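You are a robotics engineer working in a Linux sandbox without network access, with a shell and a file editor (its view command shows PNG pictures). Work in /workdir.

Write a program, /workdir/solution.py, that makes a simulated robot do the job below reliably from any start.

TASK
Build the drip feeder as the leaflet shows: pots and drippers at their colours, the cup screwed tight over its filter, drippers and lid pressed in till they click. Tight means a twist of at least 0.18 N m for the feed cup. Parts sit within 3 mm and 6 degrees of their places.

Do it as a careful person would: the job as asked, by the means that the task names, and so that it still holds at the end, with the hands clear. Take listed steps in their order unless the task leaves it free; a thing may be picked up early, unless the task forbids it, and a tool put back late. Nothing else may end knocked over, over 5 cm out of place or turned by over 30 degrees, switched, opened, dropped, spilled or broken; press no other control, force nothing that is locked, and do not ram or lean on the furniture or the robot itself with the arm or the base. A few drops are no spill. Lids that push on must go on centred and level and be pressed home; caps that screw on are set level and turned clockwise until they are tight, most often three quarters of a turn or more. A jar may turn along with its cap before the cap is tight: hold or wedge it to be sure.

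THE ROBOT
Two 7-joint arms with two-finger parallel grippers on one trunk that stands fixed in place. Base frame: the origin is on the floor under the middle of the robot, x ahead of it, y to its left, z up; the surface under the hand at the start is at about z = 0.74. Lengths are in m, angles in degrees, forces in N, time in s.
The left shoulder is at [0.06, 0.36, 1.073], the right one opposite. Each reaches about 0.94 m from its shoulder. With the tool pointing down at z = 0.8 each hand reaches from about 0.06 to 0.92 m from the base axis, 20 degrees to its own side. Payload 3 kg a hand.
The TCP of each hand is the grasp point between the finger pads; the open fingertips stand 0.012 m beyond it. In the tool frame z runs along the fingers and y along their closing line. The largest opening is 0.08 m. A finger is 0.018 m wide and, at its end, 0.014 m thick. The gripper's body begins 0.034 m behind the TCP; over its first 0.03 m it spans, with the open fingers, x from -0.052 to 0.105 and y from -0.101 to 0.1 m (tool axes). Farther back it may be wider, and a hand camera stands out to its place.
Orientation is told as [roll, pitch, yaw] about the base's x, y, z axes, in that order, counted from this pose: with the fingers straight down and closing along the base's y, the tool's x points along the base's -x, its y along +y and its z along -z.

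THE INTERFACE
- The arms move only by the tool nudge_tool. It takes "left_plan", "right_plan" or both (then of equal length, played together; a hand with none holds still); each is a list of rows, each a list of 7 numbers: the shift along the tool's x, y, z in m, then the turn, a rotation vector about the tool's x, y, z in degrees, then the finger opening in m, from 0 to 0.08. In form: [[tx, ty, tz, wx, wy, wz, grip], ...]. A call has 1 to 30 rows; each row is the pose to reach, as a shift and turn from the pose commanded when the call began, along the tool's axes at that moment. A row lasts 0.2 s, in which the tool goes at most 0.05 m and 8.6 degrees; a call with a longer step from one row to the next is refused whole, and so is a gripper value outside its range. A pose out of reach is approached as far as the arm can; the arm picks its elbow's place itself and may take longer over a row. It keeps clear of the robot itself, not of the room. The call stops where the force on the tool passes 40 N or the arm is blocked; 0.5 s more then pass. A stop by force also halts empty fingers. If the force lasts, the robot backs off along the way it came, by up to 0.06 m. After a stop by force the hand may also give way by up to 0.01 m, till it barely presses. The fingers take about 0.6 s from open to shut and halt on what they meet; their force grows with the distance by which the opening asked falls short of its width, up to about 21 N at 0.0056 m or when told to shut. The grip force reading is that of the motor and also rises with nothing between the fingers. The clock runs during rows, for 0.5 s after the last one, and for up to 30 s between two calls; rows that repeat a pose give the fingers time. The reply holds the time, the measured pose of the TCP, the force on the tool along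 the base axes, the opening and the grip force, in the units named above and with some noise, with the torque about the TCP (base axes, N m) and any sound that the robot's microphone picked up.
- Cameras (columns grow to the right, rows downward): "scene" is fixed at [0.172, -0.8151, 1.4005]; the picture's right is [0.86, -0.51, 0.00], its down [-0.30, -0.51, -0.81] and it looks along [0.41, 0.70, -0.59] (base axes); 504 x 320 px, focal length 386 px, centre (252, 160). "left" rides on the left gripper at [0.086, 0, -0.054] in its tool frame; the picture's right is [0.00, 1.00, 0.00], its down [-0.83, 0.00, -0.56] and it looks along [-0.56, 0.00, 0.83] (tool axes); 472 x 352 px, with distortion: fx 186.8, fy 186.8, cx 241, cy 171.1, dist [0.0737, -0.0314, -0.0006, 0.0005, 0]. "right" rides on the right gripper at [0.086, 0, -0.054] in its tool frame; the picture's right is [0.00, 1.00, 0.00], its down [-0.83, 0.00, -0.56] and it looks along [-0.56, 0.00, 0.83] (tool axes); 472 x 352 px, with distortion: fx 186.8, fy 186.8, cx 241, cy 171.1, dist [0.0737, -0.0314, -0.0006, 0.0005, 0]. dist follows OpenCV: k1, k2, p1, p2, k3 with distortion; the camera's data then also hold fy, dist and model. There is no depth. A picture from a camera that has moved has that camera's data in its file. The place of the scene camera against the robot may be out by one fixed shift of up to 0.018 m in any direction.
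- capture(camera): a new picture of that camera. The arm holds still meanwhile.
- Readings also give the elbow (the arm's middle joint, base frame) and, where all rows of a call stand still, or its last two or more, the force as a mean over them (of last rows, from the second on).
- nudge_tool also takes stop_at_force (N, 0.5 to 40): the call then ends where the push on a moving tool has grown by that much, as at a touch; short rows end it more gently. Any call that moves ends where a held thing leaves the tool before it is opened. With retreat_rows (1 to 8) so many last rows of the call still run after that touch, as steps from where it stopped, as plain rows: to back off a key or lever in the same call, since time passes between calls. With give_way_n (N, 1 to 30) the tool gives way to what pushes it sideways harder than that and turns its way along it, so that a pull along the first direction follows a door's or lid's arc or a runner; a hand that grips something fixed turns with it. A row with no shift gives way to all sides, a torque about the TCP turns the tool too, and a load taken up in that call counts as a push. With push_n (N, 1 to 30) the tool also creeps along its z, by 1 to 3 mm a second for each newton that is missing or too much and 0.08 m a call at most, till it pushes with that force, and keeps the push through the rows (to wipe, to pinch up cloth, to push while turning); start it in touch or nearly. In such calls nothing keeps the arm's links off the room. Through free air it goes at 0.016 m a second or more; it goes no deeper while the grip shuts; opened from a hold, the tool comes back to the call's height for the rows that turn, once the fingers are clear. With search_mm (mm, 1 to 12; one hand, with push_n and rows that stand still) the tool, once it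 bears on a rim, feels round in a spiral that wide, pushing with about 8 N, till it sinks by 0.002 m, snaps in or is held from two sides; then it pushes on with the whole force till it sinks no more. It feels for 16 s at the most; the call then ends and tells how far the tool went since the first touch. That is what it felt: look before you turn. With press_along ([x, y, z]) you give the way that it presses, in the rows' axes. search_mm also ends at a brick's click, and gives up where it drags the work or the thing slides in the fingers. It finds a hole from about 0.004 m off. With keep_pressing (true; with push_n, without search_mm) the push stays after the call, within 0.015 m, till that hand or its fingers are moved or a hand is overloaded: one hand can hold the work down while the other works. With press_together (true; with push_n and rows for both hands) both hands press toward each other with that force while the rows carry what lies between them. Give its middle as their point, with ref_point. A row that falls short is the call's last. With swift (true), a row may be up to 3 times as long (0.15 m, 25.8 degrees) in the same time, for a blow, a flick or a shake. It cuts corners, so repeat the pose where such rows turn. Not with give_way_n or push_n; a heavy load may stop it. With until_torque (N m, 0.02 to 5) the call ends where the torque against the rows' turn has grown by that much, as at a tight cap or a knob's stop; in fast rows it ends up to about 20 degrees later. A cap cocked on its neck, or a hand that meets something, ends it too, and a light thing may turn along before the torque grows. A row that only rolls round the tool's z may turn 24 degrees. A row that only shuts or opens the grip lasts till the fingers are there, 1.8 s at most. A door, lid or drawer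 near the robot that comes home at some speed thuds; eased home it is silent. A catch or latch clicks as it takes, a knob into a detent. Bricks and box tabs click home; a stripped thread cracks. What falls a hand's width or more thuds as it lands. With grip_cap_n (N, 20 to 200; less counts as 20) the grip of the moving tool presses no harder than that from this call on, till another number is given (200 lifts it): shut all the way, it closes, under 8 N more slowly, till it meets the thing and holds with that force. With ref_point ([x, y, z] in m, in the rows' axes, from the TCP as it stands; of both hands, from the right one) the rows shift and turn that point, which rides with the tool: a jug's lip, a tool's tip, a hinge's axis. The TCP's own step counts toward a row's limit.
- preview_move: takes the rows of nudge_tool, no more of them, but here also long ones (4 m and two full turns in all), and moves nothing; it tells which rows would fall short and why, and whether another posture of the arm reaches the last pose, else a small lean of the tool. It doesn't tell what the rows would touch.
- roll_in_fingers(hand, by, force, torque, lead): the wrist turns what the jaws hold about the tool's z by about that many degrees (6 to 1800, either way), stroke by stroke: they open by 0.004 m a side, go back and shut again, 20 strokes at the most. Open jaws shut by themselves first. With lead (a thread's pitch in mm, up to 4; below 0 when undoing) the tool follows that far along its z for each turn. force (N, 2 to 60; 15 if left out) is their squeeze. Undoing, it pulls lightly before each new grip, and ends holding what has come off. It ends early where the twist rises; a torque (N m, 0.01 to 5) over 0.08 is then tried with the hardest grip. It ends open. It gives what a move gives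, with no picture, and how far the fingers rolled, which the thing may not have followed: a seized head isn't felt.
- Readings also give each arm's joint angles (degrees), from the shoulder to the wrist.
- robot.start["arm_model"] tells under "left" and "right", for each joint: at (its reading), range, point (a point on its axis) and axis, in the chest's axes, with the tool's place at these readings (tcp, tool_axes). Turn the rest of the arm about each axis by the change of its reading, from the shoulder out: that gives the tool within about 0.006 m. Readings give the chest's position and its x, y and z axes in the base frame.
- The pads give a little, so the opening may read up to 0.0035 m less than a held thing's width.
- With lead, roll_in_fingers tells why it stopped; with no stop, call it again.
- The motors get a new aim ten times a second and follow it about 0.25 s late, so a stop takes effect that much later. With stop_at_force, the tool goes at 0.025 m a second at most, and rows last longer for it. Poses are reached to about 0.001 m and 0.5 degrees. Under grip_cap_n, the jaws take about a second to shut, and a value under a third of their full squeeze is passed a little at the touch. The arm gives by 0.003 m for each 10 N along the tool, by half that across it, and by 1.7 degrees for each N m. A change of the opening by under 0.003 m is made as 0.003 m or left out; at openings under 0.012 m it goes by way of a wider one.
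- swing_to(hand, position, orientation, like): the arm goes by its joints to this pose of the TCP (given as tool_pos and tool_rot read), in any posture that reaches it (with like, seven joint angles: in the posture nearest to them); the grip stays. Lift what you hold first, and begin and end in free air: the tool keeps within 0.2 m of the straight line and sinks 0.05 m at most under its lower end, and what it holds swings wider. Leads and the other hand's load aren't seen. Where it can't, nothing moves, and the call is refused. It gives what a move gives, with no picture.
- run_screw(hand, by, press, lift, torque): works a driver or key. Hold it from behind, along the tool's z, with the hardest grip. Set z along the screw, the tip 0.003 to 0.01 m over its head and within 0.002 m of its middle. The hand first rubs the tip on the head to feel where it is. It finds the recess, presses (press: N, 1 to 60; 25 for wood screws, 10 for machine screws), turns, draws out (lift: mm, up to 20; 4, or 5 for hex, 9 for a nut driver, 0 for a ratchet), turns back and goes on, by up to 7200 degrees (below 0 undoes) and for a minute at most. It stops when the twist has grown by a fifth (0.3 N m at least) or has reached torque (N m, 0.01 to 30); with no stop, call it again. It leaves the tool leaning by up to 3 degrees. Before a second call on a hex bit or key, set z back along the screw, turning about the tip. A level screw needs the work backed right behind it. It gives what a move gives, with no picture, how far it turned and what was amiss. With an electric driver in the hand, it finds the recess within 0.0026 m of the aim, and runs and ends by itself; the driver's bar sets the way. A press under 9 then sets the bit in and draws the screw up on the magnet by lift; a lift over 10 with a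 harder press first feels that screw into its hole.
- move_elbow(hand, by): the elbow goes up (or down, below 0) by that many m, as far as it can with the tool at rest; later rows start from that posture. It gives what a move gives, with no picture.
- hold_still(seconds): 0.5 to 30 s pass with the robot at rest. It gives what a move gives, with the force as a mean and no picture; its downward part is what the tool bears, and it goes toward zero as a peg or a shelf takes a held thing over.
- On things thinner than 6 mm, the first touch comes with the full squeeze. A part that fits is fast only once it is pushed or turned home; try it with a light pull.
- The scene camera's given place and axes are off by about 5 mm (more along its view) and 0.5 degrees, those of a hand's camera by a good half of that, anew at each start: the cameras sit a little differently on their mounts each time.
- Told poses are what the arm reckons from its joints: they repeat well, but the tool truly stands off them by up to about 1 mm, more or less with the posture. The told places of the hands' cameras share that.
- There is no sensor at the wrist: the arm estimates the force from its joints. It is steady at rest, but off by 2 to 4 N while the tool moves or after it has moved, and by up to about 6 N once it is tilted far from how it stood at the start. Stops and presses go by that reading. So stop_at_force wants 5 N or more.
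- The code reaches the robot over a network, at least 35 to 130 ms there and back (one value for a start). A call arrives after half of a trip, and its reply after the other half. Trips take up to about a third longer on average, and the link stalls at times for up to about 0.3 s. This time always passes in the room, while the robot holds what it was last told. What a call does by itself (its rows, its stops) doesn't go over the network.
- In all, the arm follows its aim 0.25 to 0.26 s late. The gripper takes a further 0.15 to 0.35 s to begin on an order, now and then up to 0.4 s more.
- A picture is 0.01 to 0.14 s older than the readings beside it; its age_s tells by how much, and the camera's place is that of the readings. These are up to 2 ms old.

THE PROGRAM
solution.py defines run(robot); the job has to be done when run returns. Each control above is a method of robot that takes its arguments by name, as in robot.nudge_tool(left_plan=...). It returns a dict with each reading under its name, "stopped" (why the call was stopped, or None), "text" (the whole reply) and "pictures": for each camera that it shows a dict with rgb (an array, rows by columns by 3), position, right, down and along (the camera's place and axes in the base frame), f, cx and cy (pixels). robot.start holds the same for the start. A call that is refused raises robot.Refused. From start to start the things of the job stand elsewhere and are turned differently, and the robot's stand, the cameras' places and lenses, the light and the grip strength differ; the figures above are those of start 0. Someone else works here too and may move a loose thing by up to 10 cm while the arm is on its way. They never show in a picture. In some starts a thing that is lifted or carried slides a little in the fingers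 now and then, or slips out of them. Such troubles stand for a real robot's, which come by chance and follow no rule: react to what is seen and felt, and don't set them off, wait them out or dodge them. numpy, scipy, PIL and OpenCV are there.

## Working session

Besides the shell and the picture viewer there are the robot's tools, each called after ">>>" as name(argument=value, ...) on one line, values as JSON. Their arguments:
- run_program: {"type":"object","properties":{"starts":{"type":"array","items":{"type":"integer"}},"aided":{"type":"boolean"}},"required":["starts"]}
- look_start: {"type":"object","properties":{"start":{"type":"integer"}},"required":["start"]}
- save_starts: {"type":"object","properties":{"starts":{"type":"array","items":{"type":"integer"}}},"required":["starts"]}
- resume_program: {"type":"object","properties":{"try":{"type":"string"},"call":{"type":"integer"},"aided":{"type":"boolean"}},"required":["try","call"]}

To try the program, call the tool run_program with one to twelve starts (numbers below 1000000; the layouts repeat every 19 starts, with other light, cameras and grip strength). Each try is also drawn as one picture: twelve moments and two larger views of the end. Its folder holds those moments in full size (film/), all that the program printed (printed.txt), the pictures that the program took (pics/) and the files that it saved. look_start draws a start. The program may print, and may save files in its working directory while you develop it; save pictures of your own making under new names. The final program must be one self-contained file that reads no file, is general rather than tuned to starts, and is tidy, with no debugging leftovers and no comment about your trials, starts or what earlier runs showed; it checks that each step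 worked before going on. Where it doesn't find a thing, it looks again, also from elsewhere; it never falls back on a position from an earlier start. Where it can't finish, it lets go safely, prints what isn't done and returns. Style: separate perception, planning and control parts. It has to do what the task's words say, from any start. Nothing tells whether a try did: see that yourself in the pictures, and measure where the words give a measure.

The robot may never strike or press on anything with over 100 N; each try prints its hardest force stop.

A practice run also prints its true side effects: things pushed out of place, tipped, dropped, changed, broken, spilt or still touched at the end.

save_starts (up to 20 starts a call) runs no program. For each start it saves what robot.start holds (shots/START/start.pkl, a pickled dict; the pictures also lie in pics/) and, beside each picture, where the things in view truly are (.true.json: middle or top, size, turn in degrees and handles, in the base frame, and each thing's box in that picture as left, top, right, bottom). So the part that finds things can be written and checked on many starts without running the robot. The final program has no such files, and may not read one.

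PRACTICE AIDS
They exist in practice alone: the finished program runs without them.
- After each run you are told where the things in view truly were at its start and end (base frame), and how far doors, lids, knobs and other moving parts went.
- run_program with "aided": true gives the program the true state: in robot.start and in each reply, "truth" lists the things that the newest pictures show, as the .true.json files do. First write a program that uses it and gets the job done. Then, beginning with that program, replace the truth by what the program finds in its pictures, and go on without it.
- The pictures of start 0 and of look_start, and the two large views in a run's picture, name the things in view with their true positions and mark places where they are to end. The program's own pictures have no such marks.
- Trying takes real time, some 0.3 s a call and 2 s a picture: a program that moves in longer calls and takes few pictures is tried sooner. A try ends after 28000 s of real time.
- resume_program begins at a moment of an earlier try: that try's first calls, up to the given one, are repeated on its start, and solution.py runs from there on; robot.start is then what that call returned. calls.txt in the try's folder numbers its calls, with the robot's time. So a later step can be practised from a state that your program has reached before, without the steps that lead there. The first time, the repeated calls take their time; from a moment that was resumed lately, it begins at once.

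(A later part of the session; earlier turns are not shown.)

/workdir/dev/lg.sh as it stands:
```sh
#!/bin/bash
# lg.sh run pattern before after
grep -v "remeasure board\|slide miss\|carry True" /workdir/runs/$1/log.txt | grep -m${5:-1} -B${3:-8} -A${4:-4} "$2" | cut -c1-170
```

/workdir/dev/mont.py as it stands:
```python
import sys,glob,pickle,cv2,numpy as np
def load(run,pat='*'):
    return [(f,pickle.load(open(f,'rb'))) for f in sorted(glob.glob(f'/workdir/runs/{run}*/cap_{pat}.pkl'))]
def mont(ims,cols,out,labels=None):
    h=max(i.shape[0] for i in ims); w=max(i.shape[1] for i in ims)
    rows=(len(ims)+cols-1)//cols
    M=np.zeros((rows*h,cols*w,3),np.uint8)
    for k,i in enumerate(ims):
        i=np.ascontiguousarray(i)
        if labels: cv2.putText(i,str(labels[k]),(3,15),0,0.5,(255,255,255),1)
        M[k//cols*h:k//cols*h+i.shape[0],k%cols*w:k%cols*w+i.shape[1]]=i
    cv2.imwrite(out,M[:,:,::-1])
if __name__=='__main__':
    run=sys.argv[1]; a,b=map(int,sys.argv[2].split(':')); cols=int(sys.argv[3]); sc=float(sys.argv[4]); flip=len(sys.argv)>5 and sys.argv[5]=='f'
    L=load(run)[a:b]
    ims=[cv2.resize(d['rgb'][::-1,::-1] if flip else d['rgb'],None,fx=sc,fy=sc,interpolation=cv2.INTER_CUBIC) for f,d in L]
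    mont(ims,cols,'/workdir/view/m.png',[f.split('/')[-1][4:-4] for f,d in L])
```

```bash
cd /workdir; sed -n 1,16p runs/027_start83/log.txt | cut -c1-170; sed -n 133,170p runs/027_start83/log.txt | cut -c1-200; cat dev/fm.py; python3 dev/fm.py 027_start83 2 219_part 243_part 268_part 293_part
```

```text
[26 26s] calibrate [3.4,0.6,-1.5] [-0.15,-0.12,-0.04] 0.94 [697.3,-0.8,772.5] [1.0,1.0,0.98]
[50 52s] calibrate [-1.6,1.3,4.7] [0.1,0.11,0.27] 0.96 [697.9,0.8,772.9] [0.88,0.87,0.85]
[50 52s]  search rail 0.79 [0.853,0.0,0.765] 0 ERR[0.4,0.3,-0.8] tilt 0.0/0
[50 52s]  search cup 0.75 [0.778,-0.297,0.793] 0 ERR[-0.2,-1.2,-0.7] tilt 0.0/0
[50 52s]  search red pot 0.77 [0.638,-0.224,0.788] 0 ERR[-0.3,-0.4,0.7] tilt 0.0/0
[50 52s]  search green pot 0.81 [0.66,0.22,0.788] 0 ERR[-0.2,-0.2,0.8] tilt 0.0/0
[50 52s]  search yellow pot 0.76 [0.557,0.35,0.777] 0 ERR[0.7,0.5,-1.1] tilt 0.0/0
[50 52s]  search lid 0.94 [0.845,0.283,0.763] 0 ERR[1.5,0.0,-0.1] tilt 0.0/0
[50 52s]  search red dripper 0.82 [0.733,0.19,0.757] 77 ERR[0.4,-0.9,-0.0] tilt 77.0/77
[50 52s]  search green dripper 0.80 [0.567,-0.338,0.747] 77 ERR[-1.5,-2.1,-0.5] tilt 77.0/77
[50 52s]  search yellow dripper 0.85 [0.73,-0.191,0.757] 77 ERR[0.4,-1.5,0.4] tilt 77.0/77
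[50 52s]  search filter 0.87 [0.731,0.339,0.764] 0 ERR[1.3,0.6,-0.5] tilt 0.0/0
[50 52s] PLAN red pot right c1.8 tilt10 lean10 w54/68 final=True 3.0s
[59 79s]   remeasure board True 0.93 0.73 [-0.2,-0.8,-0.1] [0.0,0.0,0.0] [759.7,-0.1,748.6]
[59 79s]   settle red pot 0.98 0.0 [0.1,0.0,-0.8] ERR[-0.1,-0.4,-0.1] tilt 0.0/0
[60 82s]       slide miss [-0.0,0.3,-0.1] [0.11,0.01,0.11] 12.0
[211 323s] PLAN red dripper NONE 0.7s
[211 323s] SWEEP red dripper ('left', np.float64(1.8), '[777.5,178.0,768.4]', '[-0.15,-0.27,-0.95]', '[-41.5,11.1,0.0]') 14.1s
[220 344s]   remeasure board True 0.88 0.68 [2.4,8.1,0.0] [0.0,-0.0,-0.1] [761.2,3.1,748.8]
[220 344s]   settle red dripper 0.81 0.0 [-2.3,3.6,0.9] ERR[-0.2,2.0,0.7] tilt 77.0/77
[221 347s]       slide miss [0.3,-0.1,-0.1] [0.13,-0.12,0.07] 12.0
[222 351s]       slide miss [-0.2,0.3,-0.1] [0.13,-0.12,-0.03] 7.0
[223 354s]     nudge 8.0 [0.7486, 0.1894, 0.7714] [1.2, 0.9, -0.1] 0.0 stopped in row 11 (left hand): TOUCH
[224 355s]       slide miss [-0.1,-0.5,-0.6] [0.0,-0.1,-0.07]
[225 357s]       slide miss [-0.7,-0.8,-1.3] [-0.0,0.0,0.1]
[226 358s]       slide miss [0.3,0.1,-0.3] [-0.0,0.0,0.0]
[227 360s]       slide miss [0.2,0.4,-0.1] [-0.0,0.0,0.1]
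[237 370s]  search red dripper 0.84 [0.729,0.192,0.757] 77 ERR[2.3,-0.4,-0.2] tilt 77.0/77
[237 370s] PLAN red dripper NONE 0.3s
[237 370s] SWEEP red dripper ('left', np.float64(1.5), '[771.0,180.4,768.3]', '[0.15,-0.27,-0.95]', '[-75.3,20.2,0.0]') 11.0s
[244 390s]   remeasure board True 0.9 0.63 [-0.6,0.6,0.0] [0.0,-0.0,-0.0] [760.6,3.6,748.8]
[244 390s]   settle red dripper 0.77 0.0 [-1.7,3.6,0.9] ERR[0.6,3.1,0.6] tilt 77.0/77
[245 392s]       slide miss [-0.3,0.1,0.1] [-0.07,0.22,-0.3] 12.0
[246 396s]       slide miss [-0.2,-0.1,0.3] [-0.07,0.22,-0.3] 7.0
[247 400s]     nudge 8.0 [0.7442, 0.191, 0.7724] [1.7, -1.0, 2.3] 0.0 stopped in row 13 (left hand): TOUCH
[248 401s]       slide miss [0.2,0.6,-1.9] [0.0,0.0,-0.1]
[249 402s]       slide miss [0.1,-0.9,-1.2] [0.0,0.0,-0.1]
[250 404s]       slide miss [-0.3,-0.8,-0.6] [-0.0,0.0,-0.0]
[251 406s]       slide miss [-0.7,-1.0,-1.1] [-0.0,0.0,-0.0]
[252 407s]       slide miss [0.5,-0.1,0.4] [-0.0,0.0,-0.0]
[262 418s]  search red dripper 0.85 [0.724,0.197,0.757] 77 ERR[1.6,-0.9,0.0] tilt 77.0/77
[262 418s] PLAN red dripper NONE 0.6s
[262 418s] SWEEP red dripper ('left', np.float64(1.6), '[761.3,186.9,768.6]', '[0.15,-0.27,-0.95]', '[-75.3,20.2,0.0]') 7.6s
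[269 434s]   remeasure board True 0.9 0.68 [0.4,-0.5,-0.2] [-0.0,-0.0,-0.0] [761.0,3.2,748.6]
[269 434s]   settle red dripper 0.87 0.0 [-1.8,2.9,0.0] ERR[-0.2,1.9,0.0] tilt 77.0/77
[270 437s]       slide miss [-0.2,0.3,0.0] [-0.08,0.03,-0.05] 12.0
[271 441s]       slide miss [-0.2,0.2,0.2] [-0.08,0.03,-0.05] 7.0
[272 445s]     nudge 8.0 [0.7337, 0.1971, 0.771] [1.1, -1.0, 1.4] 0.0 stopped in row 13 (left hand): TOUCH
[273 446s]       slide miss [-0.6,-0.7,-2.6] [0.31,0.38,-0.01]
[274 447s]       slide miss [0.5,0.4,0.9] [-0.0,-0.0,0.0]
[275 449s]       slide miss [0.3,0.7,0.3] [-0.0,-0.0,0.0]
[276 450s]       slide miss [0.2,0.9,0.2] [-0.0,-0.0,0.0]
[286 462s]  search red dripper 0.85 [0.718,0.2,0.757] 77 ERR[1.3,-0.2,-0.2] tilt 77.0/77
[286 462s] PLAN red dripper left c11.3 tilt20 lean90 w13/27 final=False 9.6s
import sys,glob,cv2,numpy as np
from mont import mont
run=sys.argv[1]; cols=int(sys.argv[2]); fs=[]
for a in sys.argv[3:]: fs+=sorted(glob.glob(f'/workdir/runs/{run}/fit_{a}*.jpg'))
print([f.split('/')[-1] for f in fs])
ims=[cv2.imread(f)[:640,:,::-1] for f in fs]
if cols>2: ims=[cv2.resize(i,None,fx=2/cols,fy=2/cols,interpolation=cv2.INTER_AREA) for i in ims]
mont(ims,cols,'/workdir/view/m.png',[f.split('/')[-1] for f in fs])
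['fit_219_part.jpg', 'fit_243_part.jpg', 'fit_268_part.jpg', 'fit_293_part.jpg']
```

View /workdir/view/m.png

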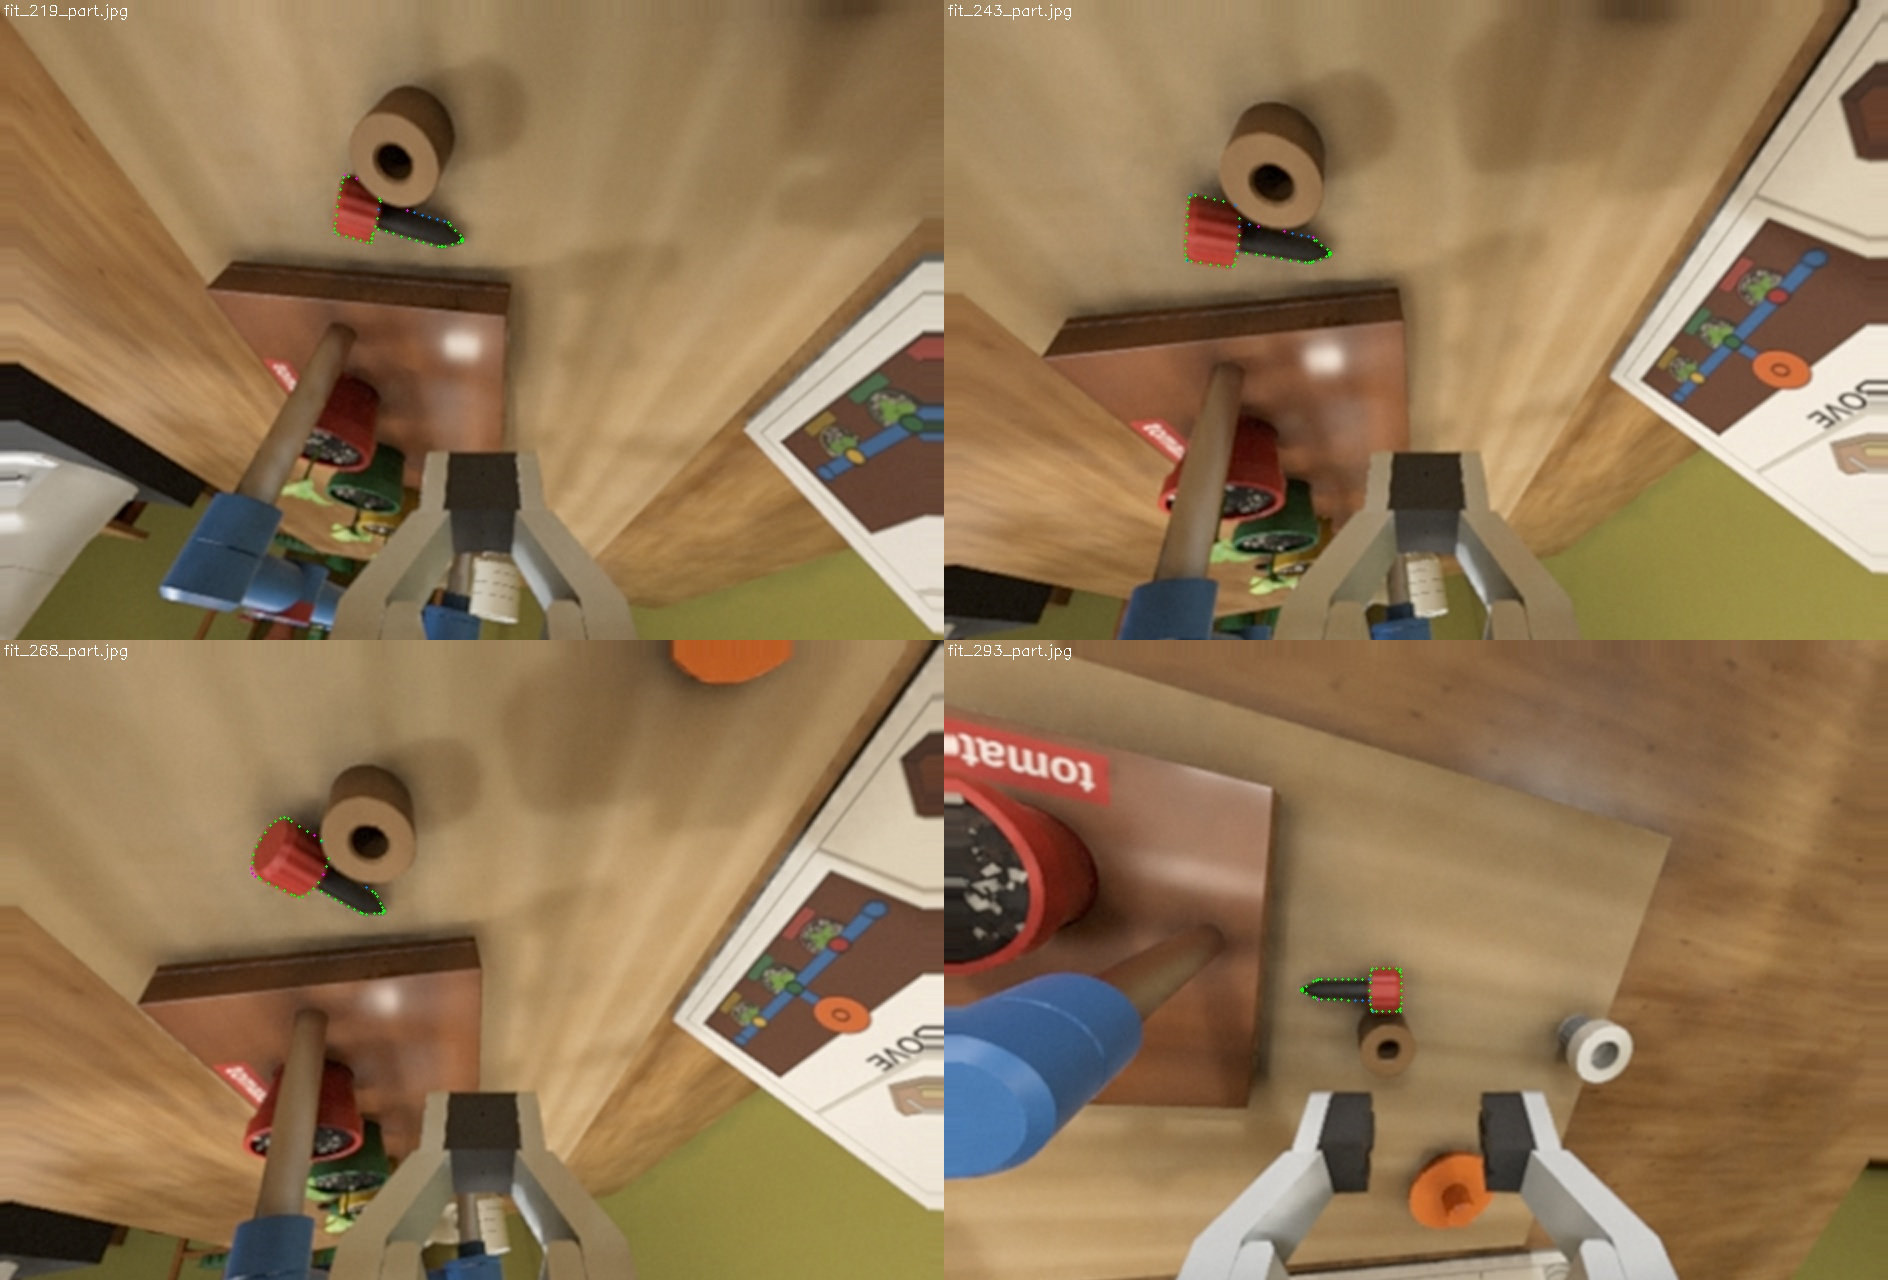

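```bash
cd /workdir/dev; cat ed.py; grep -n "STROKE\b" parts/p5_arm.py | head -3; grep -n "^HOVER\|^STROKE\|^CEILING\|^CLUTTER\|^CARRY" parts/*.py; for r in 027_start76 027_start81 027_start82; do echo == $r; ./lg.sh $r "yellow pot: it stuck" 18 0 1 | cut -c1-150; done
```

```text
def sub(f,*pairs):
    p='/workdir/dev/parts/'+f if f[0]=='p' else f; s=open(p).read()
    for a,b in zip(pairs[::2],pairs[1::2]):
        assert s.count(a)==1,(f,s.count(a),a[:70]); s=s.replace(a,b)
    open(p,'w').write(s)
11:STROKE = 0.04       # the last part of that way, which is straight down
117:        for height in (STROKE, 0.0) if len(live) else ():
parts/p5_arm.py:7:CEILING = 1.13      # the highest place of a tool, for a shelf hangs over the table
parts/p5_arm.py:8:HOVER = 0.085       # how far above its work a hand arrives and leaves
parts/p5_arm.py:9:CARRYING_SPEED = 0.09   # in m/s, on average
parts/p5_arm.py:10:CLUTTER_Z = 0.81    # about how high the things on the table stand
parts/p5_arm.py:11:STROKE = 0.04       # the last part of that way, which is straight down
== 027_start76
[114 171s]   remeasure stand True 0.96 0.56 [0.2,0.0,0.1] [-0.0,0.0,-0.0] [597.3,-148.9,773.2]
[116 175s]     dip [581.4,-148.7,824.1] -0.2 -3.5 [0.8, 0.7, 1.3] [0.12, 0.19, -0.03]
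[122 183s]   seated green pot True 0.91 0.11 [0.5,0.3,0.1] 0.1 ERR[-0.5,0.2,0.2] tilt 0.1/0
[122 183s] PRINT fitted the green pot
[122 183s] PLAN yellow pot left c6.1 tilt30 lean50 w54/68 final=True 2.3s
[131 196s]   settle yellow pot 0.9 0.0 [1.9,-5.0,-0.7] ERR[0.9,-1.7,0.6] tilt 80.0/80
[131 196s]     gone filter False 0.71 [2.3,-6.1,-0.0] ERR[1.7,-3.0,0.1] tilt 0.2/0
[134 200s]   settle yellow pot 0.93 0.0 [0.0,-0.4,-0.4] ERR[1.0,-2.0,0.2] tilt 80.1/80
[147 224s]   held yellow pot shares [0.0,0.0] d [-0.0,-0.0,-0.0] [-0.0,0.0,-0.0] ERR[-0.9,-4.2,-2.5] tilt 0.2/1
[147 224s]   remeasure stand True 0.95 0.73 [-0.9,-5.0,-0.5] [0.0,0.1,0.1] [596.5,-153.9,772.7]
[150 229s]   held yellow pot shares [0.0,0.0] d [-0.0,-0.0,0.0] [0.0,0.0,-0.0] ERR[-0.6,-4.7,-1.9] tilt 0.4/1
[150 229s]   remeasure stand True 0.91 0.52 [0.4,0.1,-0.1] [-0.0,-0.0,-0.0] [596.8,-153.8,772.5]
[152 232s]     dip [576.4,-240.0,821.9] 1.4 -3.5 [1.2, 2.6, 1.9] [-0.07, -0.08, -0.06]
[154 236s]     dip [577.1,-240.8,821.9] 1.6 -3.5 [0.3, 0.4, 2.6] [-0.08, 0.0, 0.06]
[156 240s]     dip [577.4,-239.5,821.9] 1.2 -3.5 [-1.6, 4.3, 1.7] [0.07, 0.02, 0.06]
[158 243s]     dip [576.4,-239.0,821.9] 1.0 -3.5 [1.7, 3.7, 1.8] [-0.01, -0.03, 0.05]
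[159 244s]     nudge 7.0 [0.5767, -0.2381, 0.819] [0.9, 1.6, -1.1] 0.0524 stopped in row 4 (left hand): TOUCH
[160 246s]     nudge 12.0 [0.5767, -0.2385, 0.8195] [2.6, 2.6, 0.1] 0.0524 stopped in row 9 (left hand): TOUCH
[160 246s] PRINT yellow pot: it stuck 15 mm over its seat
== 027_start81
[150 234s]   remeasure stand True 0.87 0.63 [0.8,1.3,-0.7] [-0.3,0.1,0.1] [696.0,-48.5,772.3]
[153 239s]   held yellow pot shares [0.8,0.81] d [0.3,-0.1,-0.3] [-0.0,0.2,-0.0] ERR[-2.9,1.6,0.2] tilt 0.6/0
[153 239s]   remeasure stand True 0.87 0.4 [-0.5,0.0,-0.0] [0.1,0.1,-0.0] [695.5,-48.5,772.3]
[155 243s]     dip [678.6,-132.8,823.1] 4.6 -3.5 [0.7, -0.5, 8.2] [0.07, 0.2, -0.11]
[157 246s]     dip [677.6,-133.3,823.1] 4.9 -2.1 [-0.6, -1.5, 6.2] [0.03, 0.15, -0.05]
[159 250s]     dip [679.1,-131.3,823.1] 5.0 -1.8 [-0.8, -1.0, 5.6] [0.05, 0.03, 0.03]
[161 253s]     dip [677.3,-131.0,823.1] 5.1 -1.7 [0.1, -1.3, 5.9] [0.11, 0.17, 0.08]
[163 256s]     dip [679.3,-135.0,823.1] 4.4 -1.6 [0.3, 0.1, 4.4] [-0.25, 0.03, 0.02]
[165 260s]     dip [679.1,-133.8,823.1] 4.3 -1.6 [0.8, -0.4, 4.8] [-0.06, 0.12, -0.1]
[167 263s]     dip [678.1,-135.3,823.1] 5.1 -1.6 [-0.2, 0.5, 4.8] [-0.33, 0.11, 0.17]
[169 267s]     dip [681.6,-134.3,823.1] 4.1 -1.6 [0.2, -1.6, 4.1] [-0.19, 0.04, 0.08]
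[171 270s]     dip [675.6,-132.5,823.1] 4.9 -1.6 [0.4, 0.4, 6.4] [-0.18, 0.26, -0.07]
[173 273s]     dip [681.1,-135.3,823.1] 4.0 -1.6 [0.9, -0.9, 3.7] [-0.16, 0.29, 0.08]
[175 277s]     dip [682.1,-133.0,823.1] 3.8 -1.6 [0.5, -2.5, 4.2] [-0.22, 0.11, 0.06]
[177 280s]     dip [682.1,-132.0,823.1] 4.9 -1.6 [-0.5, 0.5, 4.8] [-0.13, 0.17, -0.03]
[179 284s]     dip [682.1,-133.0,823.1] 4.7 -1.6 [0.9, 0.6, 3.6] [-0.1, 0.18, 0.09]
[180 285s]     nudge 7.0 [0.6828, -0.1341, 0.8229] [2.0, -1.8, 0.9] 0.0526 stopped in row 4 (left hand): TOUCH
[181 288s]     nudge 12.0 [0.6827, -0.1337, 0.8231] [0.6, -2.8, 2.0] 0.0526 stopped in row 11 (left hand): TOUCH
[181 288s] PRINT yellow pot: it stuck 17 mm over its seat
== 027_start82
[136 199s]   remeasure stand True 0.88 0.65 [-0.8,1.4,-0.7] [-0.1,-0.1,0.0] [696.0,51.2,772.4]
[139 203s]   held yellow pot shares [0.96,0.97] d [-0.0,0.1,-0.2] [-0.1,0.0,-0.0] ERR[0.6,2.3,-1.6] tilt 0.4/24
[139 203s]   remeasure stand True 0.88 0.44 [-0.4,0.1,-0.1] [-0.1,-0.1,0.0] [695.6,51.2,772.3]
[141 207s]     dip [675.1,-34.6,825.6] 2.9 -3.5 [1.3, -1.1, 5.7] [-0.07, -0.09, -0.07]
[143 210s]     dip [676.1,-33.9,825.6] 3.0 -3.5 [2.3, -0.4, 4.5] [-0.25, -0.13, -0.12]
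[145 214s]     dip [674.8,-33.6,825.6] 3.5 -3.5 [1.5, -0.7, 6.8] [-0.19, -0.03, -0.01]
[147 217s]     dip [676.6,-35.1,825.6] 2.4 -3.2 [0.9, 0.5, 5.3] [-0.22, 0.01, -0.16]
[149 221s]     dip [676.6,-36.1,825.6] 2.4 -3.2 [-0.6, 1.4, 5.1] [-0.23, 0.0, -0.06]
[151 224s]     dip [677.6,-35.1,825.6] 2.3 -3.2 [1.6, -0.4, 4.0] [-0.16, -0.03, 0.02]
[153 228s]     dip [677.1,-36.9,825.6] 2.7 -3.2 [0.0, 1.8, 4.8] [-0.17, -0.18, -0.01]
[155 232s]     dip [673.3,-35.4,825.6] 3.7 -3.2 [2.0, 0.2, 3.6] [-0.3, -0.14, -0.06]
[157 235s]     dip [678.1,-34.6,825.6] 2.2 -3.0 [0.3, -0.6, 3.8] [-0.16, -0.06, -0.05]
[159 238s]     dip [678.3,-35.9,825.6] 2.1 -3.0 [0.4, 1.7, 3.8] [-0.1, -0.09, 0.07]
[161 242s]     dip [673.1,-33.6,825.6] 3.9 -3.0 [1.2, 0.3, 6.9] [-0.17, 0.06, -0.16]
[163 245s]     dip [677.8,-34.9,825.6] 2.2 -2.8 [0.5, -0.7, 4.6] [-0.24, -0.13, -0.01]
[165 248s]     dip [678.3,-35.9,825.6] 2.1 -2.8 [-0.7, 1.6, 4.4] [-0.27, -0.03, -0.1]
[166 250s]     nudge 7.0 [0.6786, -0.0359, 0.8238] [-0.6, 3.0, 3.1] 0.0528 stopped in row 4 (left hand): TOUCH
[167 252s]     nudge 12.0 [0.6811, -0.0351, 0.8225] [0.1, 0.9, 2.1] 0.0528 stopped in row 11 (left hand): TOUCH
[167 252s] PRINT yellow pot: it stuck 14 mm over its seat
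```

```bash
cd /workdir; python3 dev/fm.py 027_start76 2 149_held 149_base; cp view/m.png view/m1.png; python3 dev/fm.py 027_start82 2 138_held 138_base; cp view/m.png view/m2.png;  python3 dev/fm.py 027_start81 2 152_held 152_base; python3 -c "
import cv2,numpy as np
cv2.imwrite('/workdir/view/m.png',cv2.resize(np.vstack([cv2.imread('/workdir/view/'+f) for f in ('m1.png','m2.png','m.png')]),None,fx=.8,fy=.8,interpolation=cv2.INTER_AREA))"; dev/lg.sh 027_start82 "PLAN yellow pot" 0 8 1;  dev/lg.sh 027_start81 "PLAN yellow pot" 0 8 1
```

```text
['fit_149_held.jpg', 'fit_149_base.jpg']
['fit_138_held.jpg', 'fit_138_base.jpg']
['fit_152_held.jpg', 'fit_152_base.jpg']
[113 160s] PLAN yellow pot left c6.7 tilt24 lean60 w54/68 final=True 3.2s
[120 170s]   settle yellow pot 0.78 0.0 [0.3,-0.7,0.1] ERR[-1.3,-0.4,1.0] tilt 80.0/80
[123 174s]   settle yellow pot 0.78 0.0 [-0.2,0.2,0.4] ERR[-1.6,-0.2,1.4] tilt 80.0/80
[136 199s]   held yellow pot shares [0.81,0.96] d [1.0,-1.0,4.4] [1.5,22.9,1.0] ERR[0.7,2.2,0.2] tilt 22.4/2
[136 199s]   remeasure stand True 0.88 0.65 [-0.8,1.4,-0.7] [-0.1,-0.1,0.0] [696.0,51.2,772.4]
[139 203s]   held yellow pot shares [0.96,0.97] d [-0.0,0.1,-0.2] [-0.1,0.0,-0.0] ERR[0.6,2.3,-1.6] tilt 0.4/24
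[139 203s]   remeasure stand True 0.88 0.44 [-0.4,0.1,-0.1] [-0.1,-0.1,0.0] [695.6,51.2,772.3]
[141 207s]     dip [675.1,-34.6,825.6] 2.9 -3.5 [1.3, -1.1, 5.7] [-0.07, -0.09, -0.07]
[143 210s]     dip [676.1,-33.9,825.6] 3.0 -3.5 [2.3, -0.4, 4.5] [-0.25, -0.13, -0.12]
[128 193s] PLAN yellow pot left c2.2 tilt10 lean10 w54/68 final=True 3.0s
[134 203s]   settle yellow pot 0.93 0.0 [0.5,0.4,-0.7] ERR[-0.6,0.4,-0.2] tilt 0.0/0
[137 207s]   settle yellow pot 0.95 0.0 [0.1,0.3,0.4] ERR[-0.5,0.7,0.2] tilt 0.0/0
[145 229s]       carry False [0.678,-0.134,0.969] [-16.0,5.0,26.0,-1.0,-23.0,4.0,10.0]
[150 234s]   held yellow pot shares [0.84,0.83] d [-0.1,-0.3,-1.0] [0.2,0.4,0.0] ERR[-3.4,1.8,0.6] tilt 0.5/0
[150 234s]   remeasure stand True 0.87 0.63 [0.8,1.3,-0.7] [-0.3,0.1,0.1] [696.0,-48.5,772.3]
[153 239s]   held yellow pot shares [0.8,0.81] d [0.3,-0.1,-0.3] [-0.0,0.2,-0.0] ERR[-2.9,1.6,0.2] tilt 0.6/0
[153 239s]   remeasure stand True 0.87 0.4 [-0.5,0.0,-0.0] [0.1,0.1,-0.0] [695.5,-48.5,772.3]
[155 243s]     dip [678.6,-132.8,823.1] 4.6 -3.5 [0.7, -0.5, 8.2] [0.07, 0.2, -0.11]
```

View /workdir/view/m.png

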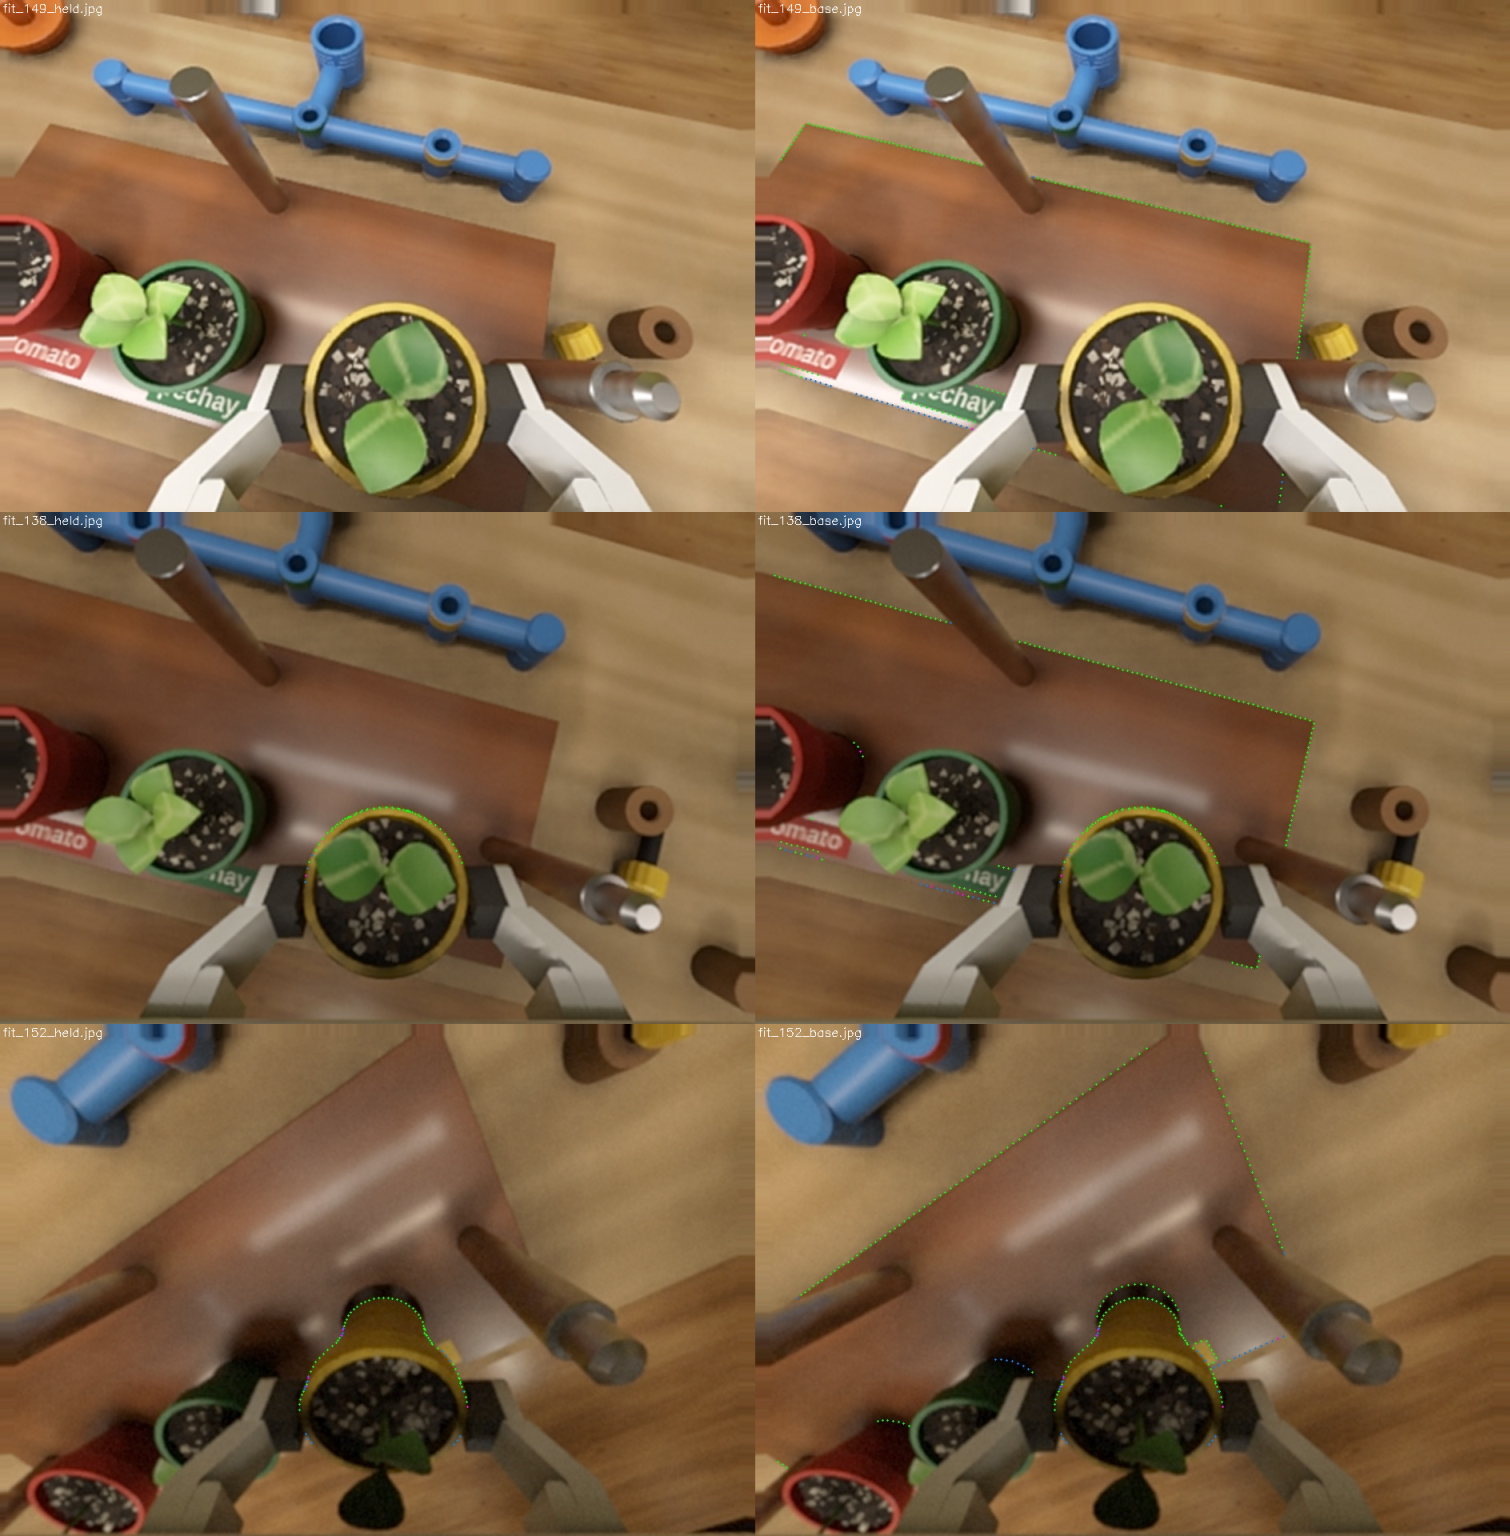

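```bash
cd /workdir; sed -n 60,186p dev/parts/p1_geometry.py; cat dev/parts/p4_fit.py
```

```text
    """Signed distance from how far a point exceeds each bound of a solid."""
    return np.linalg.norm(np.maximum(excess, 0.0), axis=-1) + np.minimum(excess.max(axis=-1), 0.0)


class Cone:
    """A cut cone along the z axis of its frame."""

    def __init__(self, bottom, top, radii, paint, frame=None):
        self.frame = (np.eye(4) if frame is None else frame) @ shift(z=bottom)
        self.length, self.paint = top - bottom, paint
        self.radii = np.broadcast_to(radii, 2).astype(float)
        self.slope = (self.radii[1] - self.radii[0]) / self.length

    def radius(self, z):
        return self.radii[0] + self.slope * np.clip(z, 0.0, self.length)

    def distance(self, points):
        z, half = points[..., 2], self.length / 2
        radial = np.hypot(points[..., 0], points[..., 1]) - self.radius(z)
        return excess_distance(np.stack([radial, np.abs(z - half) - half], axis=-1))

    def entry(self, eye, rays):
        """How far along each ray the solid is met."""
        rise = np.where(np.abs(rays[:, 2]) < 1e-9, 1e-9, rays[:, 2])
        ends = np.array([[-eye[2]], [self.length - eye[2]]]) / rise
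        near, far = ends.min(axis=0), ends.max(axis=0)
        reach = self.radii[0] + self.slope * eye[2]
        a = rays[:, 0] ** 2 + rays[:, 1] ** 2 - (self.slope * rise) ** 2
        b = rays[:, :2] @ eye[:2] - self.slope * rise * reach
        c = eye[:2] @ eye[:2] - reach ** 2
        with np.errstate(invalid="ignore", divide="ignore"):
            side = (-b - np.sqrt(b * b - a * c)) / a
        depth = np.where((side >= near) & (side <= far), side, np.inf)
        depth = np.where((a * near + 2 * b) * near + c <= 0, near, depth)
        return np.where(depth > 0, depth, np.inf)

    def ring(self, z, step):
        count = max(12, int(2 * np.pi * self.radius(z) / step))
        angles = np.arange(count) * 2 * np.pi / count
        cos, sin = np.cos(angles), np.sin(angles)
        return np.c_[self.radius(z) * cos, self.radius(z) * sin, np.full(count, z)], np.c_[-sin, cos, 0 * cos]

    def skin(self, step):
        return np.vstack([self.ring(z, step)[0] for z in spaced(0.0, self.length, step)])

    def outline(self, eye, step):
        """Points, with their tangents, of all lines that may bound the solid as seen from the eye."""
        lines = [self.ring(z, step) for z in ((0.0, self.length) if self.length > 0.001 else (self.length,))]
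        ratio = (self.radii[0] + self.slope * eye[2]) / max(np.hypot(eye[0], eye[1]), 1e-9)
        count = int(self.length / step + 0.5)
        if abs(ratio) < 1 and count:
            z = (np.arange(count) + 0.5) * self.length / count
            for angle in np.arctan2(eye[1], eye[0]) + np.arccos(ratio) * np.array([-1, 1]):
                out = np.array([np.cos(angle), np.sin(angle), 0.0])
                lines.append((np.outer(self.radius(z), out) + np.outer(z, UP),
                              np.tile(unit(UP + self.slope * out), (count, 1))))
        return np.vstack([p for p, _ in lines]), np.vstack([t for _, t in lines])


class Box:
    """A box between two bounds on each axis of its frame."""

    def __init__(self, x, y, z, paint, frame=None):
        bounds = np.sort([x, y, z], axis=1)
        self.frame = (np.eye(4) if frame is None else frame) @ shift(*bounds.mean(axis=1))
        self.half, self.paint = np.diff(bounds, axis=1)[:, 0] / 2, paint

    def distance(self, points):
        return excess_distance(np.abs(points) - self.half)

    def entry(self, eye, rays):
        rays = np.where(np.abs(rays) < 1e-9, 1e-9, rays)
        one, other = (-self.half - eye) / rays, (self.half - eye) / rays
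        near, far = np.minimum(one, other).max(axis=1), np.maximum(one, other).min(axis=1)
        return np.where((near <= far) & (near > 0), near, np.inf)

    def skin(self, step):
        grid = np.array(list(itertools.product(*(spaced(-h, h, step) for h in self.half))))
        return grid[(np.abs(grid) > self.half - 1e-9).any(axis=1)]

    def outline(self, eye, step):
        points, tangents = [], []
        for axis, one, other in itertools.product(range(3), (-1, 1), (-1, 1)):
            count, tangent = int(2 * self.half[axis] / step), np.eye(3)[axis]
            corner = np.roll([0, one, other], axis) * self.half
            points.append(corner + np.outer((np.arange(count) - (count - 1) / 2) * step, tangent))
            tangents.append(np.tile(tangent, (count, 1)))
        return np.vstack(points), np.vstack(tangents)


class Slab(Box):
    """A box of which only the top edges show clearly, for the lower ones merge with its shadow."""

    def outline(self, eye, step):
        points, tangents = super().outline(eye, step)
        top = points[:, 2] > self.half[2] - 1e-9
        return points[top], tangents[top]


class Shape:
    """A rigid set of solids. Marks are only seen; solids also take up room."""

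    def __init__(self, solids, marks=()):
        self.solids, self.seen = list(solids), [*solids, *marks]
        self.backs = [inverse(solid.frame) for solid in self.seen]
        self.skin = np.vstack([carry(solid.frame, solid.skin(0.008)) for solid in self.solids])
        self.low, self.high = self.skin.min(axis=0), self.skin.max(axis=0)
        self.corners = np.array(list(itertools.product(*zip(self.low, self.high))))
        self.middle = (self.low + self.high) / 2
        self.reach = float(np.linalg.norm(self.skin - self.middle, axis=1).max())

    def distance(self, points):
        return np.min([solid.distance(carry(back, points)) for solid, back in zip(self.solids, self.backs)], axis=0)

    def cast(self, pose, eye, rays):
        """Depth and number of the first solid along each unit ray; inf and -1 for a miss."""
        depth, first = np.full(len(rays), np.inf), np.full(len(rays), -1)
        eye, rays = carry(inverse(pose), eye), rays @ pose[:3, :3]
        near = np.flatnonzero(np.linalg.norm(np.cross(rays, self.middle - eye), axis=1) < self.reach + 0.002)
        if len(near):
            depths = np.array([solid.entry(carry(back, eye), rays[near] @ back[:3, :3].T)
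                               for solid, back in zip(self.seen, self.backs)])
            depth[near] = depths.min(axis=0)
            first[near] = np.where(np.isfinite(depth[near]), depths.argmin(axis=0), -1)
        return depth, first


class Edges:
    """The visible outline of a thing in one view, and where the picture shows it.

    An edge is trusted as far as the thing's paint ends at it; a strong one is trusted by `bare` even without that.
    """

    def __init__(self, thing, view, others, reach, bare=0.0):
        self.thing, self.view, self.bare = thing, view, bare
        self.step = max(0.0012, 3.5 * np.linalg.norm(thing.middle - view.eye) / view.camera.focal[0])
        points, normals, self.owners = self.predict(others, reach)
        self.points, self.normals = carry(inverse(thing.pose), points), normals
        paints = np.array([solid.paint for solid in thing.shape.seen], object)[self.owners]
        self.offsets, self.trust = np.zeros(len(points)), np.zeros(len(points))
        pixels = view.project(points)
        for paint in set(paints):
            chosen = paints == paint
            self.offsets[chosen], self.trust[chosen] = self.measure(pixels[chosen], normals[chosen], paint, reach)
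        self.found = pixels + self.offsets[:, None] * normals

    def predict(self, others, reach):
        """Points where a solid borders on another paint, with outward normals in the picture."""
        thing, view, solids = self.thing, self.view, self.thing.shape.seen
        lines = []
        for number, solid in enumerate(solids):
            if solid.paint in PAINTS:
                frame = thing.pose @ solid.frame
                points, tangents = solid.outline(carry(inverse(frame), view.eye), self.step)
                lines.append((carry(frame, points), tangents @ frame[:3, :3].T, np.full(len(points), number)))
        points, tangents, owners = map(np.concatenate, zip(*lines))
        pixels = view.project(points)
        normals = unit(view.project(points + 1e-4 * tangents) - pixels)[:, ::-1] * (1, -1)
        keep = view.frames(pixels)
        points, pixels, normals, owners = points[keep], pixels[keep], normals[keep], owners[keep]

        paints = np.array([solid.paint for solid in solids] + ["nothing"], object)
        rays = view.rays(np.vstack([pixels + 0.8 * normals, pixels - 0.8 * normals]))
        depths, first = (found.reshape(2, -1) for found in thing.shape.cast(thing.pose, view.eye, rays))
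        outer, index = (first[0] == owners).astype(int), np.arange(len(points))
        distances, beyond = np.linalg.norm(points - view.eye, axis=1), paints[first[outer, index]]
        keep = (first[1 - outer, index] == owners) & (beyond != paints[owners]) & np.not_equal(beyond, None)
        keep &= depths[outer, index] > distances - 0.003
        keep &= first[outer, index] < np.maximum(owners, len(thing.shape.solids))     # a mark owns its border
        normals = (normals * (1 - 2 * outer)[:, None])[keep]
        points, pixels, distances, owners = points[keep], pixels[keep], distances[keep], owners[keep]

        rays = view.rays(np.vstack([pixels + (reach + 1) * normals, pixels - (reach + 1) * normals]))
        keep = np.ones(len(points), bool)
        for other in others if thing is view.fingers else (*others, view.fingers):
            keep &= other.shape.cast(other.pose, view.eye, rays)[0].reshape(2, -1).min(axis=0) > distances - 0.006
        return points[keep], normals[keep], owners[keep]

    def measure(self, pixels, normals, paint, reach):
        """Along each normal, the steepest change of colour at which the paint ends."""
        steps = np.arange(-2 * reach - 4, 2 * reach + 5) / 2
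        lines = pixels[:, None] + steps[:, None] * normals[:, None]
        sideways = (normals[:, ::-1] * (1, -1))[:, None]
        colours = sum(sample(self.view.rgb, lines + k * sideways) for k in (-1.2, 0.0, 1.2)) / 3
        painted = sample(self.view.paint(paint), lines)
        ending = (painted[:, :-8] + painted[:, 1:-7] - painted[:, 7:-1] - painted[:, 8:]) / 2
        slope = np.linalg.norm(colours[:, 5:-1] + colours[:, 4:-2] - colours[:, 2:-4] - colours[:, 1:-5], axis=2) / 2
        before, here, after = slope[:, :-2], slope[:, 1:-1], slope[:, 2:]
        trust = np.maximum(ramp(ending, 0.08, 0.4) * ramp(here, 3, 10), self.bare * ramp(here, 5, 15))
        trust *= (here >= before) * (here > after)
        best = np.argmax(trust * np.sqrt(here) * np.exp(-0.5 * (steps[4:-4] / reach) ** 2), axis=1)
        before, here, after, trust = (a[np.arange(len(best)), best] for a in (before, here, after, trust))
        between = np.clip((after - before) / np.maximum(2 * (2 * here - before - after), 1e-6), -0.5, 0.5)
        return steps[4:-4][best] + between / 2, trust

    def misses(self):
        return ((self.view.project(carry(self.thing.pose, self.points)) - self.found) * self.normals).sum(axis=1)

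    def support(self):
        return self.trust / (1 + (self.misses() / 1.1) ** 4)


@dataclass
class Fit:
    pose: np.ndarray
    seen: float         # length of outline that the pictures bear out
    expected: float     # length of outline that they should show
    doubt: float = 0.0  # how unlikely such a pose is, as a share of the outline

    @property
    def share(self):
        return self.seen / max(self.expected, 1e-6)

    @property
    def merit(self):
        return self.seen - (0.4 + self.doubt) * self.expected


def adjust(apply, spreads, sights, reaches, bare=0.0):
    """Least squares over the edges of (thing, view, others) sights; apply(x) sets the unknowns, each 0 +- its spread."""
    x, edges = np.zeros(len(spreads)), []

    def misses(values):
        apply(values * spreads)
        return np.concatenate([edge.misses() for edge in edges])

    for reach in reaches:
        apply(x * spreads)
        edges = [Edges(thing, view, others, reach, bare) for thing, view, others in sights]
        # The errors along one outline go together, so a long one counts for little more than a short one.
        weights = np.concatenate([edge.trust / (0.1 + edge.trust.sum() / 300) for edge in edges])
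        miss = misses(x)
        jacobian = np.stack([(misses(x + 0.01 * axis) - miss) / 0.01 for axis in np.eye(len(x))], axis=1)
        for width in reach * np.array([0.8, 0.4, 0.25]):
            weighted = jacobian.T * weights / (1 + (miss / width) ** 2)
            x = x - np.linalg.solve(weighted @ jacobian + np.eye(len(x)), weighted @ miss + x)
            miss = misses(x)
    return edges


def moved_by(values):
    return shift(*values[:3]) @ turn(*values[3:6])


def fit_pose(thing, views, others, spreads, reaches=(6, 3, 2), frame=None, bare=0.0):
    """Fits a thing near its pose. The spreads are shifts and turns in a frame, by default the base axes at its middle."""
    trial = thing.at(thing.pose)
    frame = shift(*thing.middle) if frame is None else frame
    local = inverse(frame) @ thing.pose

    def apply(values):
        trial.pose = frame @ moved_by(values) @ local

    edges = adjust(apply, np.array(spreads, float), [(trial, view, others) for view in views], reaches, bare)
    return Fit(trial.pose, sum(edge.support().sum() * edge.step for edge in edges),
               sum(len(edge.trust) * edge.step for edge in edges))


def calibrate(views, stand, others):
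    """Measures the error of a camera's mount from its finger pads and from several views of the stand."""
    camera, trial = views[0].camera, stand.at(stand.pose)

    def apply(values):
        camera.error = moved_by(values)
        trial.pose = stand.pose @ moved_by(values[6:])

    spreads = np.array([0.004] * 3 + [0.4] * 3 + [0.01, 0.01, 0.0007, 0.1, 0.1, 2.0])
    sights = [(view.fingers, view, ()) for view in views] + [(trial, view, others) for view in views]
    edges = adjust(apply, spreads, sights, (14, 9, 5, 3, 2, 2))
    pads = np.concatenate([edge.support() for edge in edges[:len(views)]])
    return trial.pose, pads.mean(), edges
```

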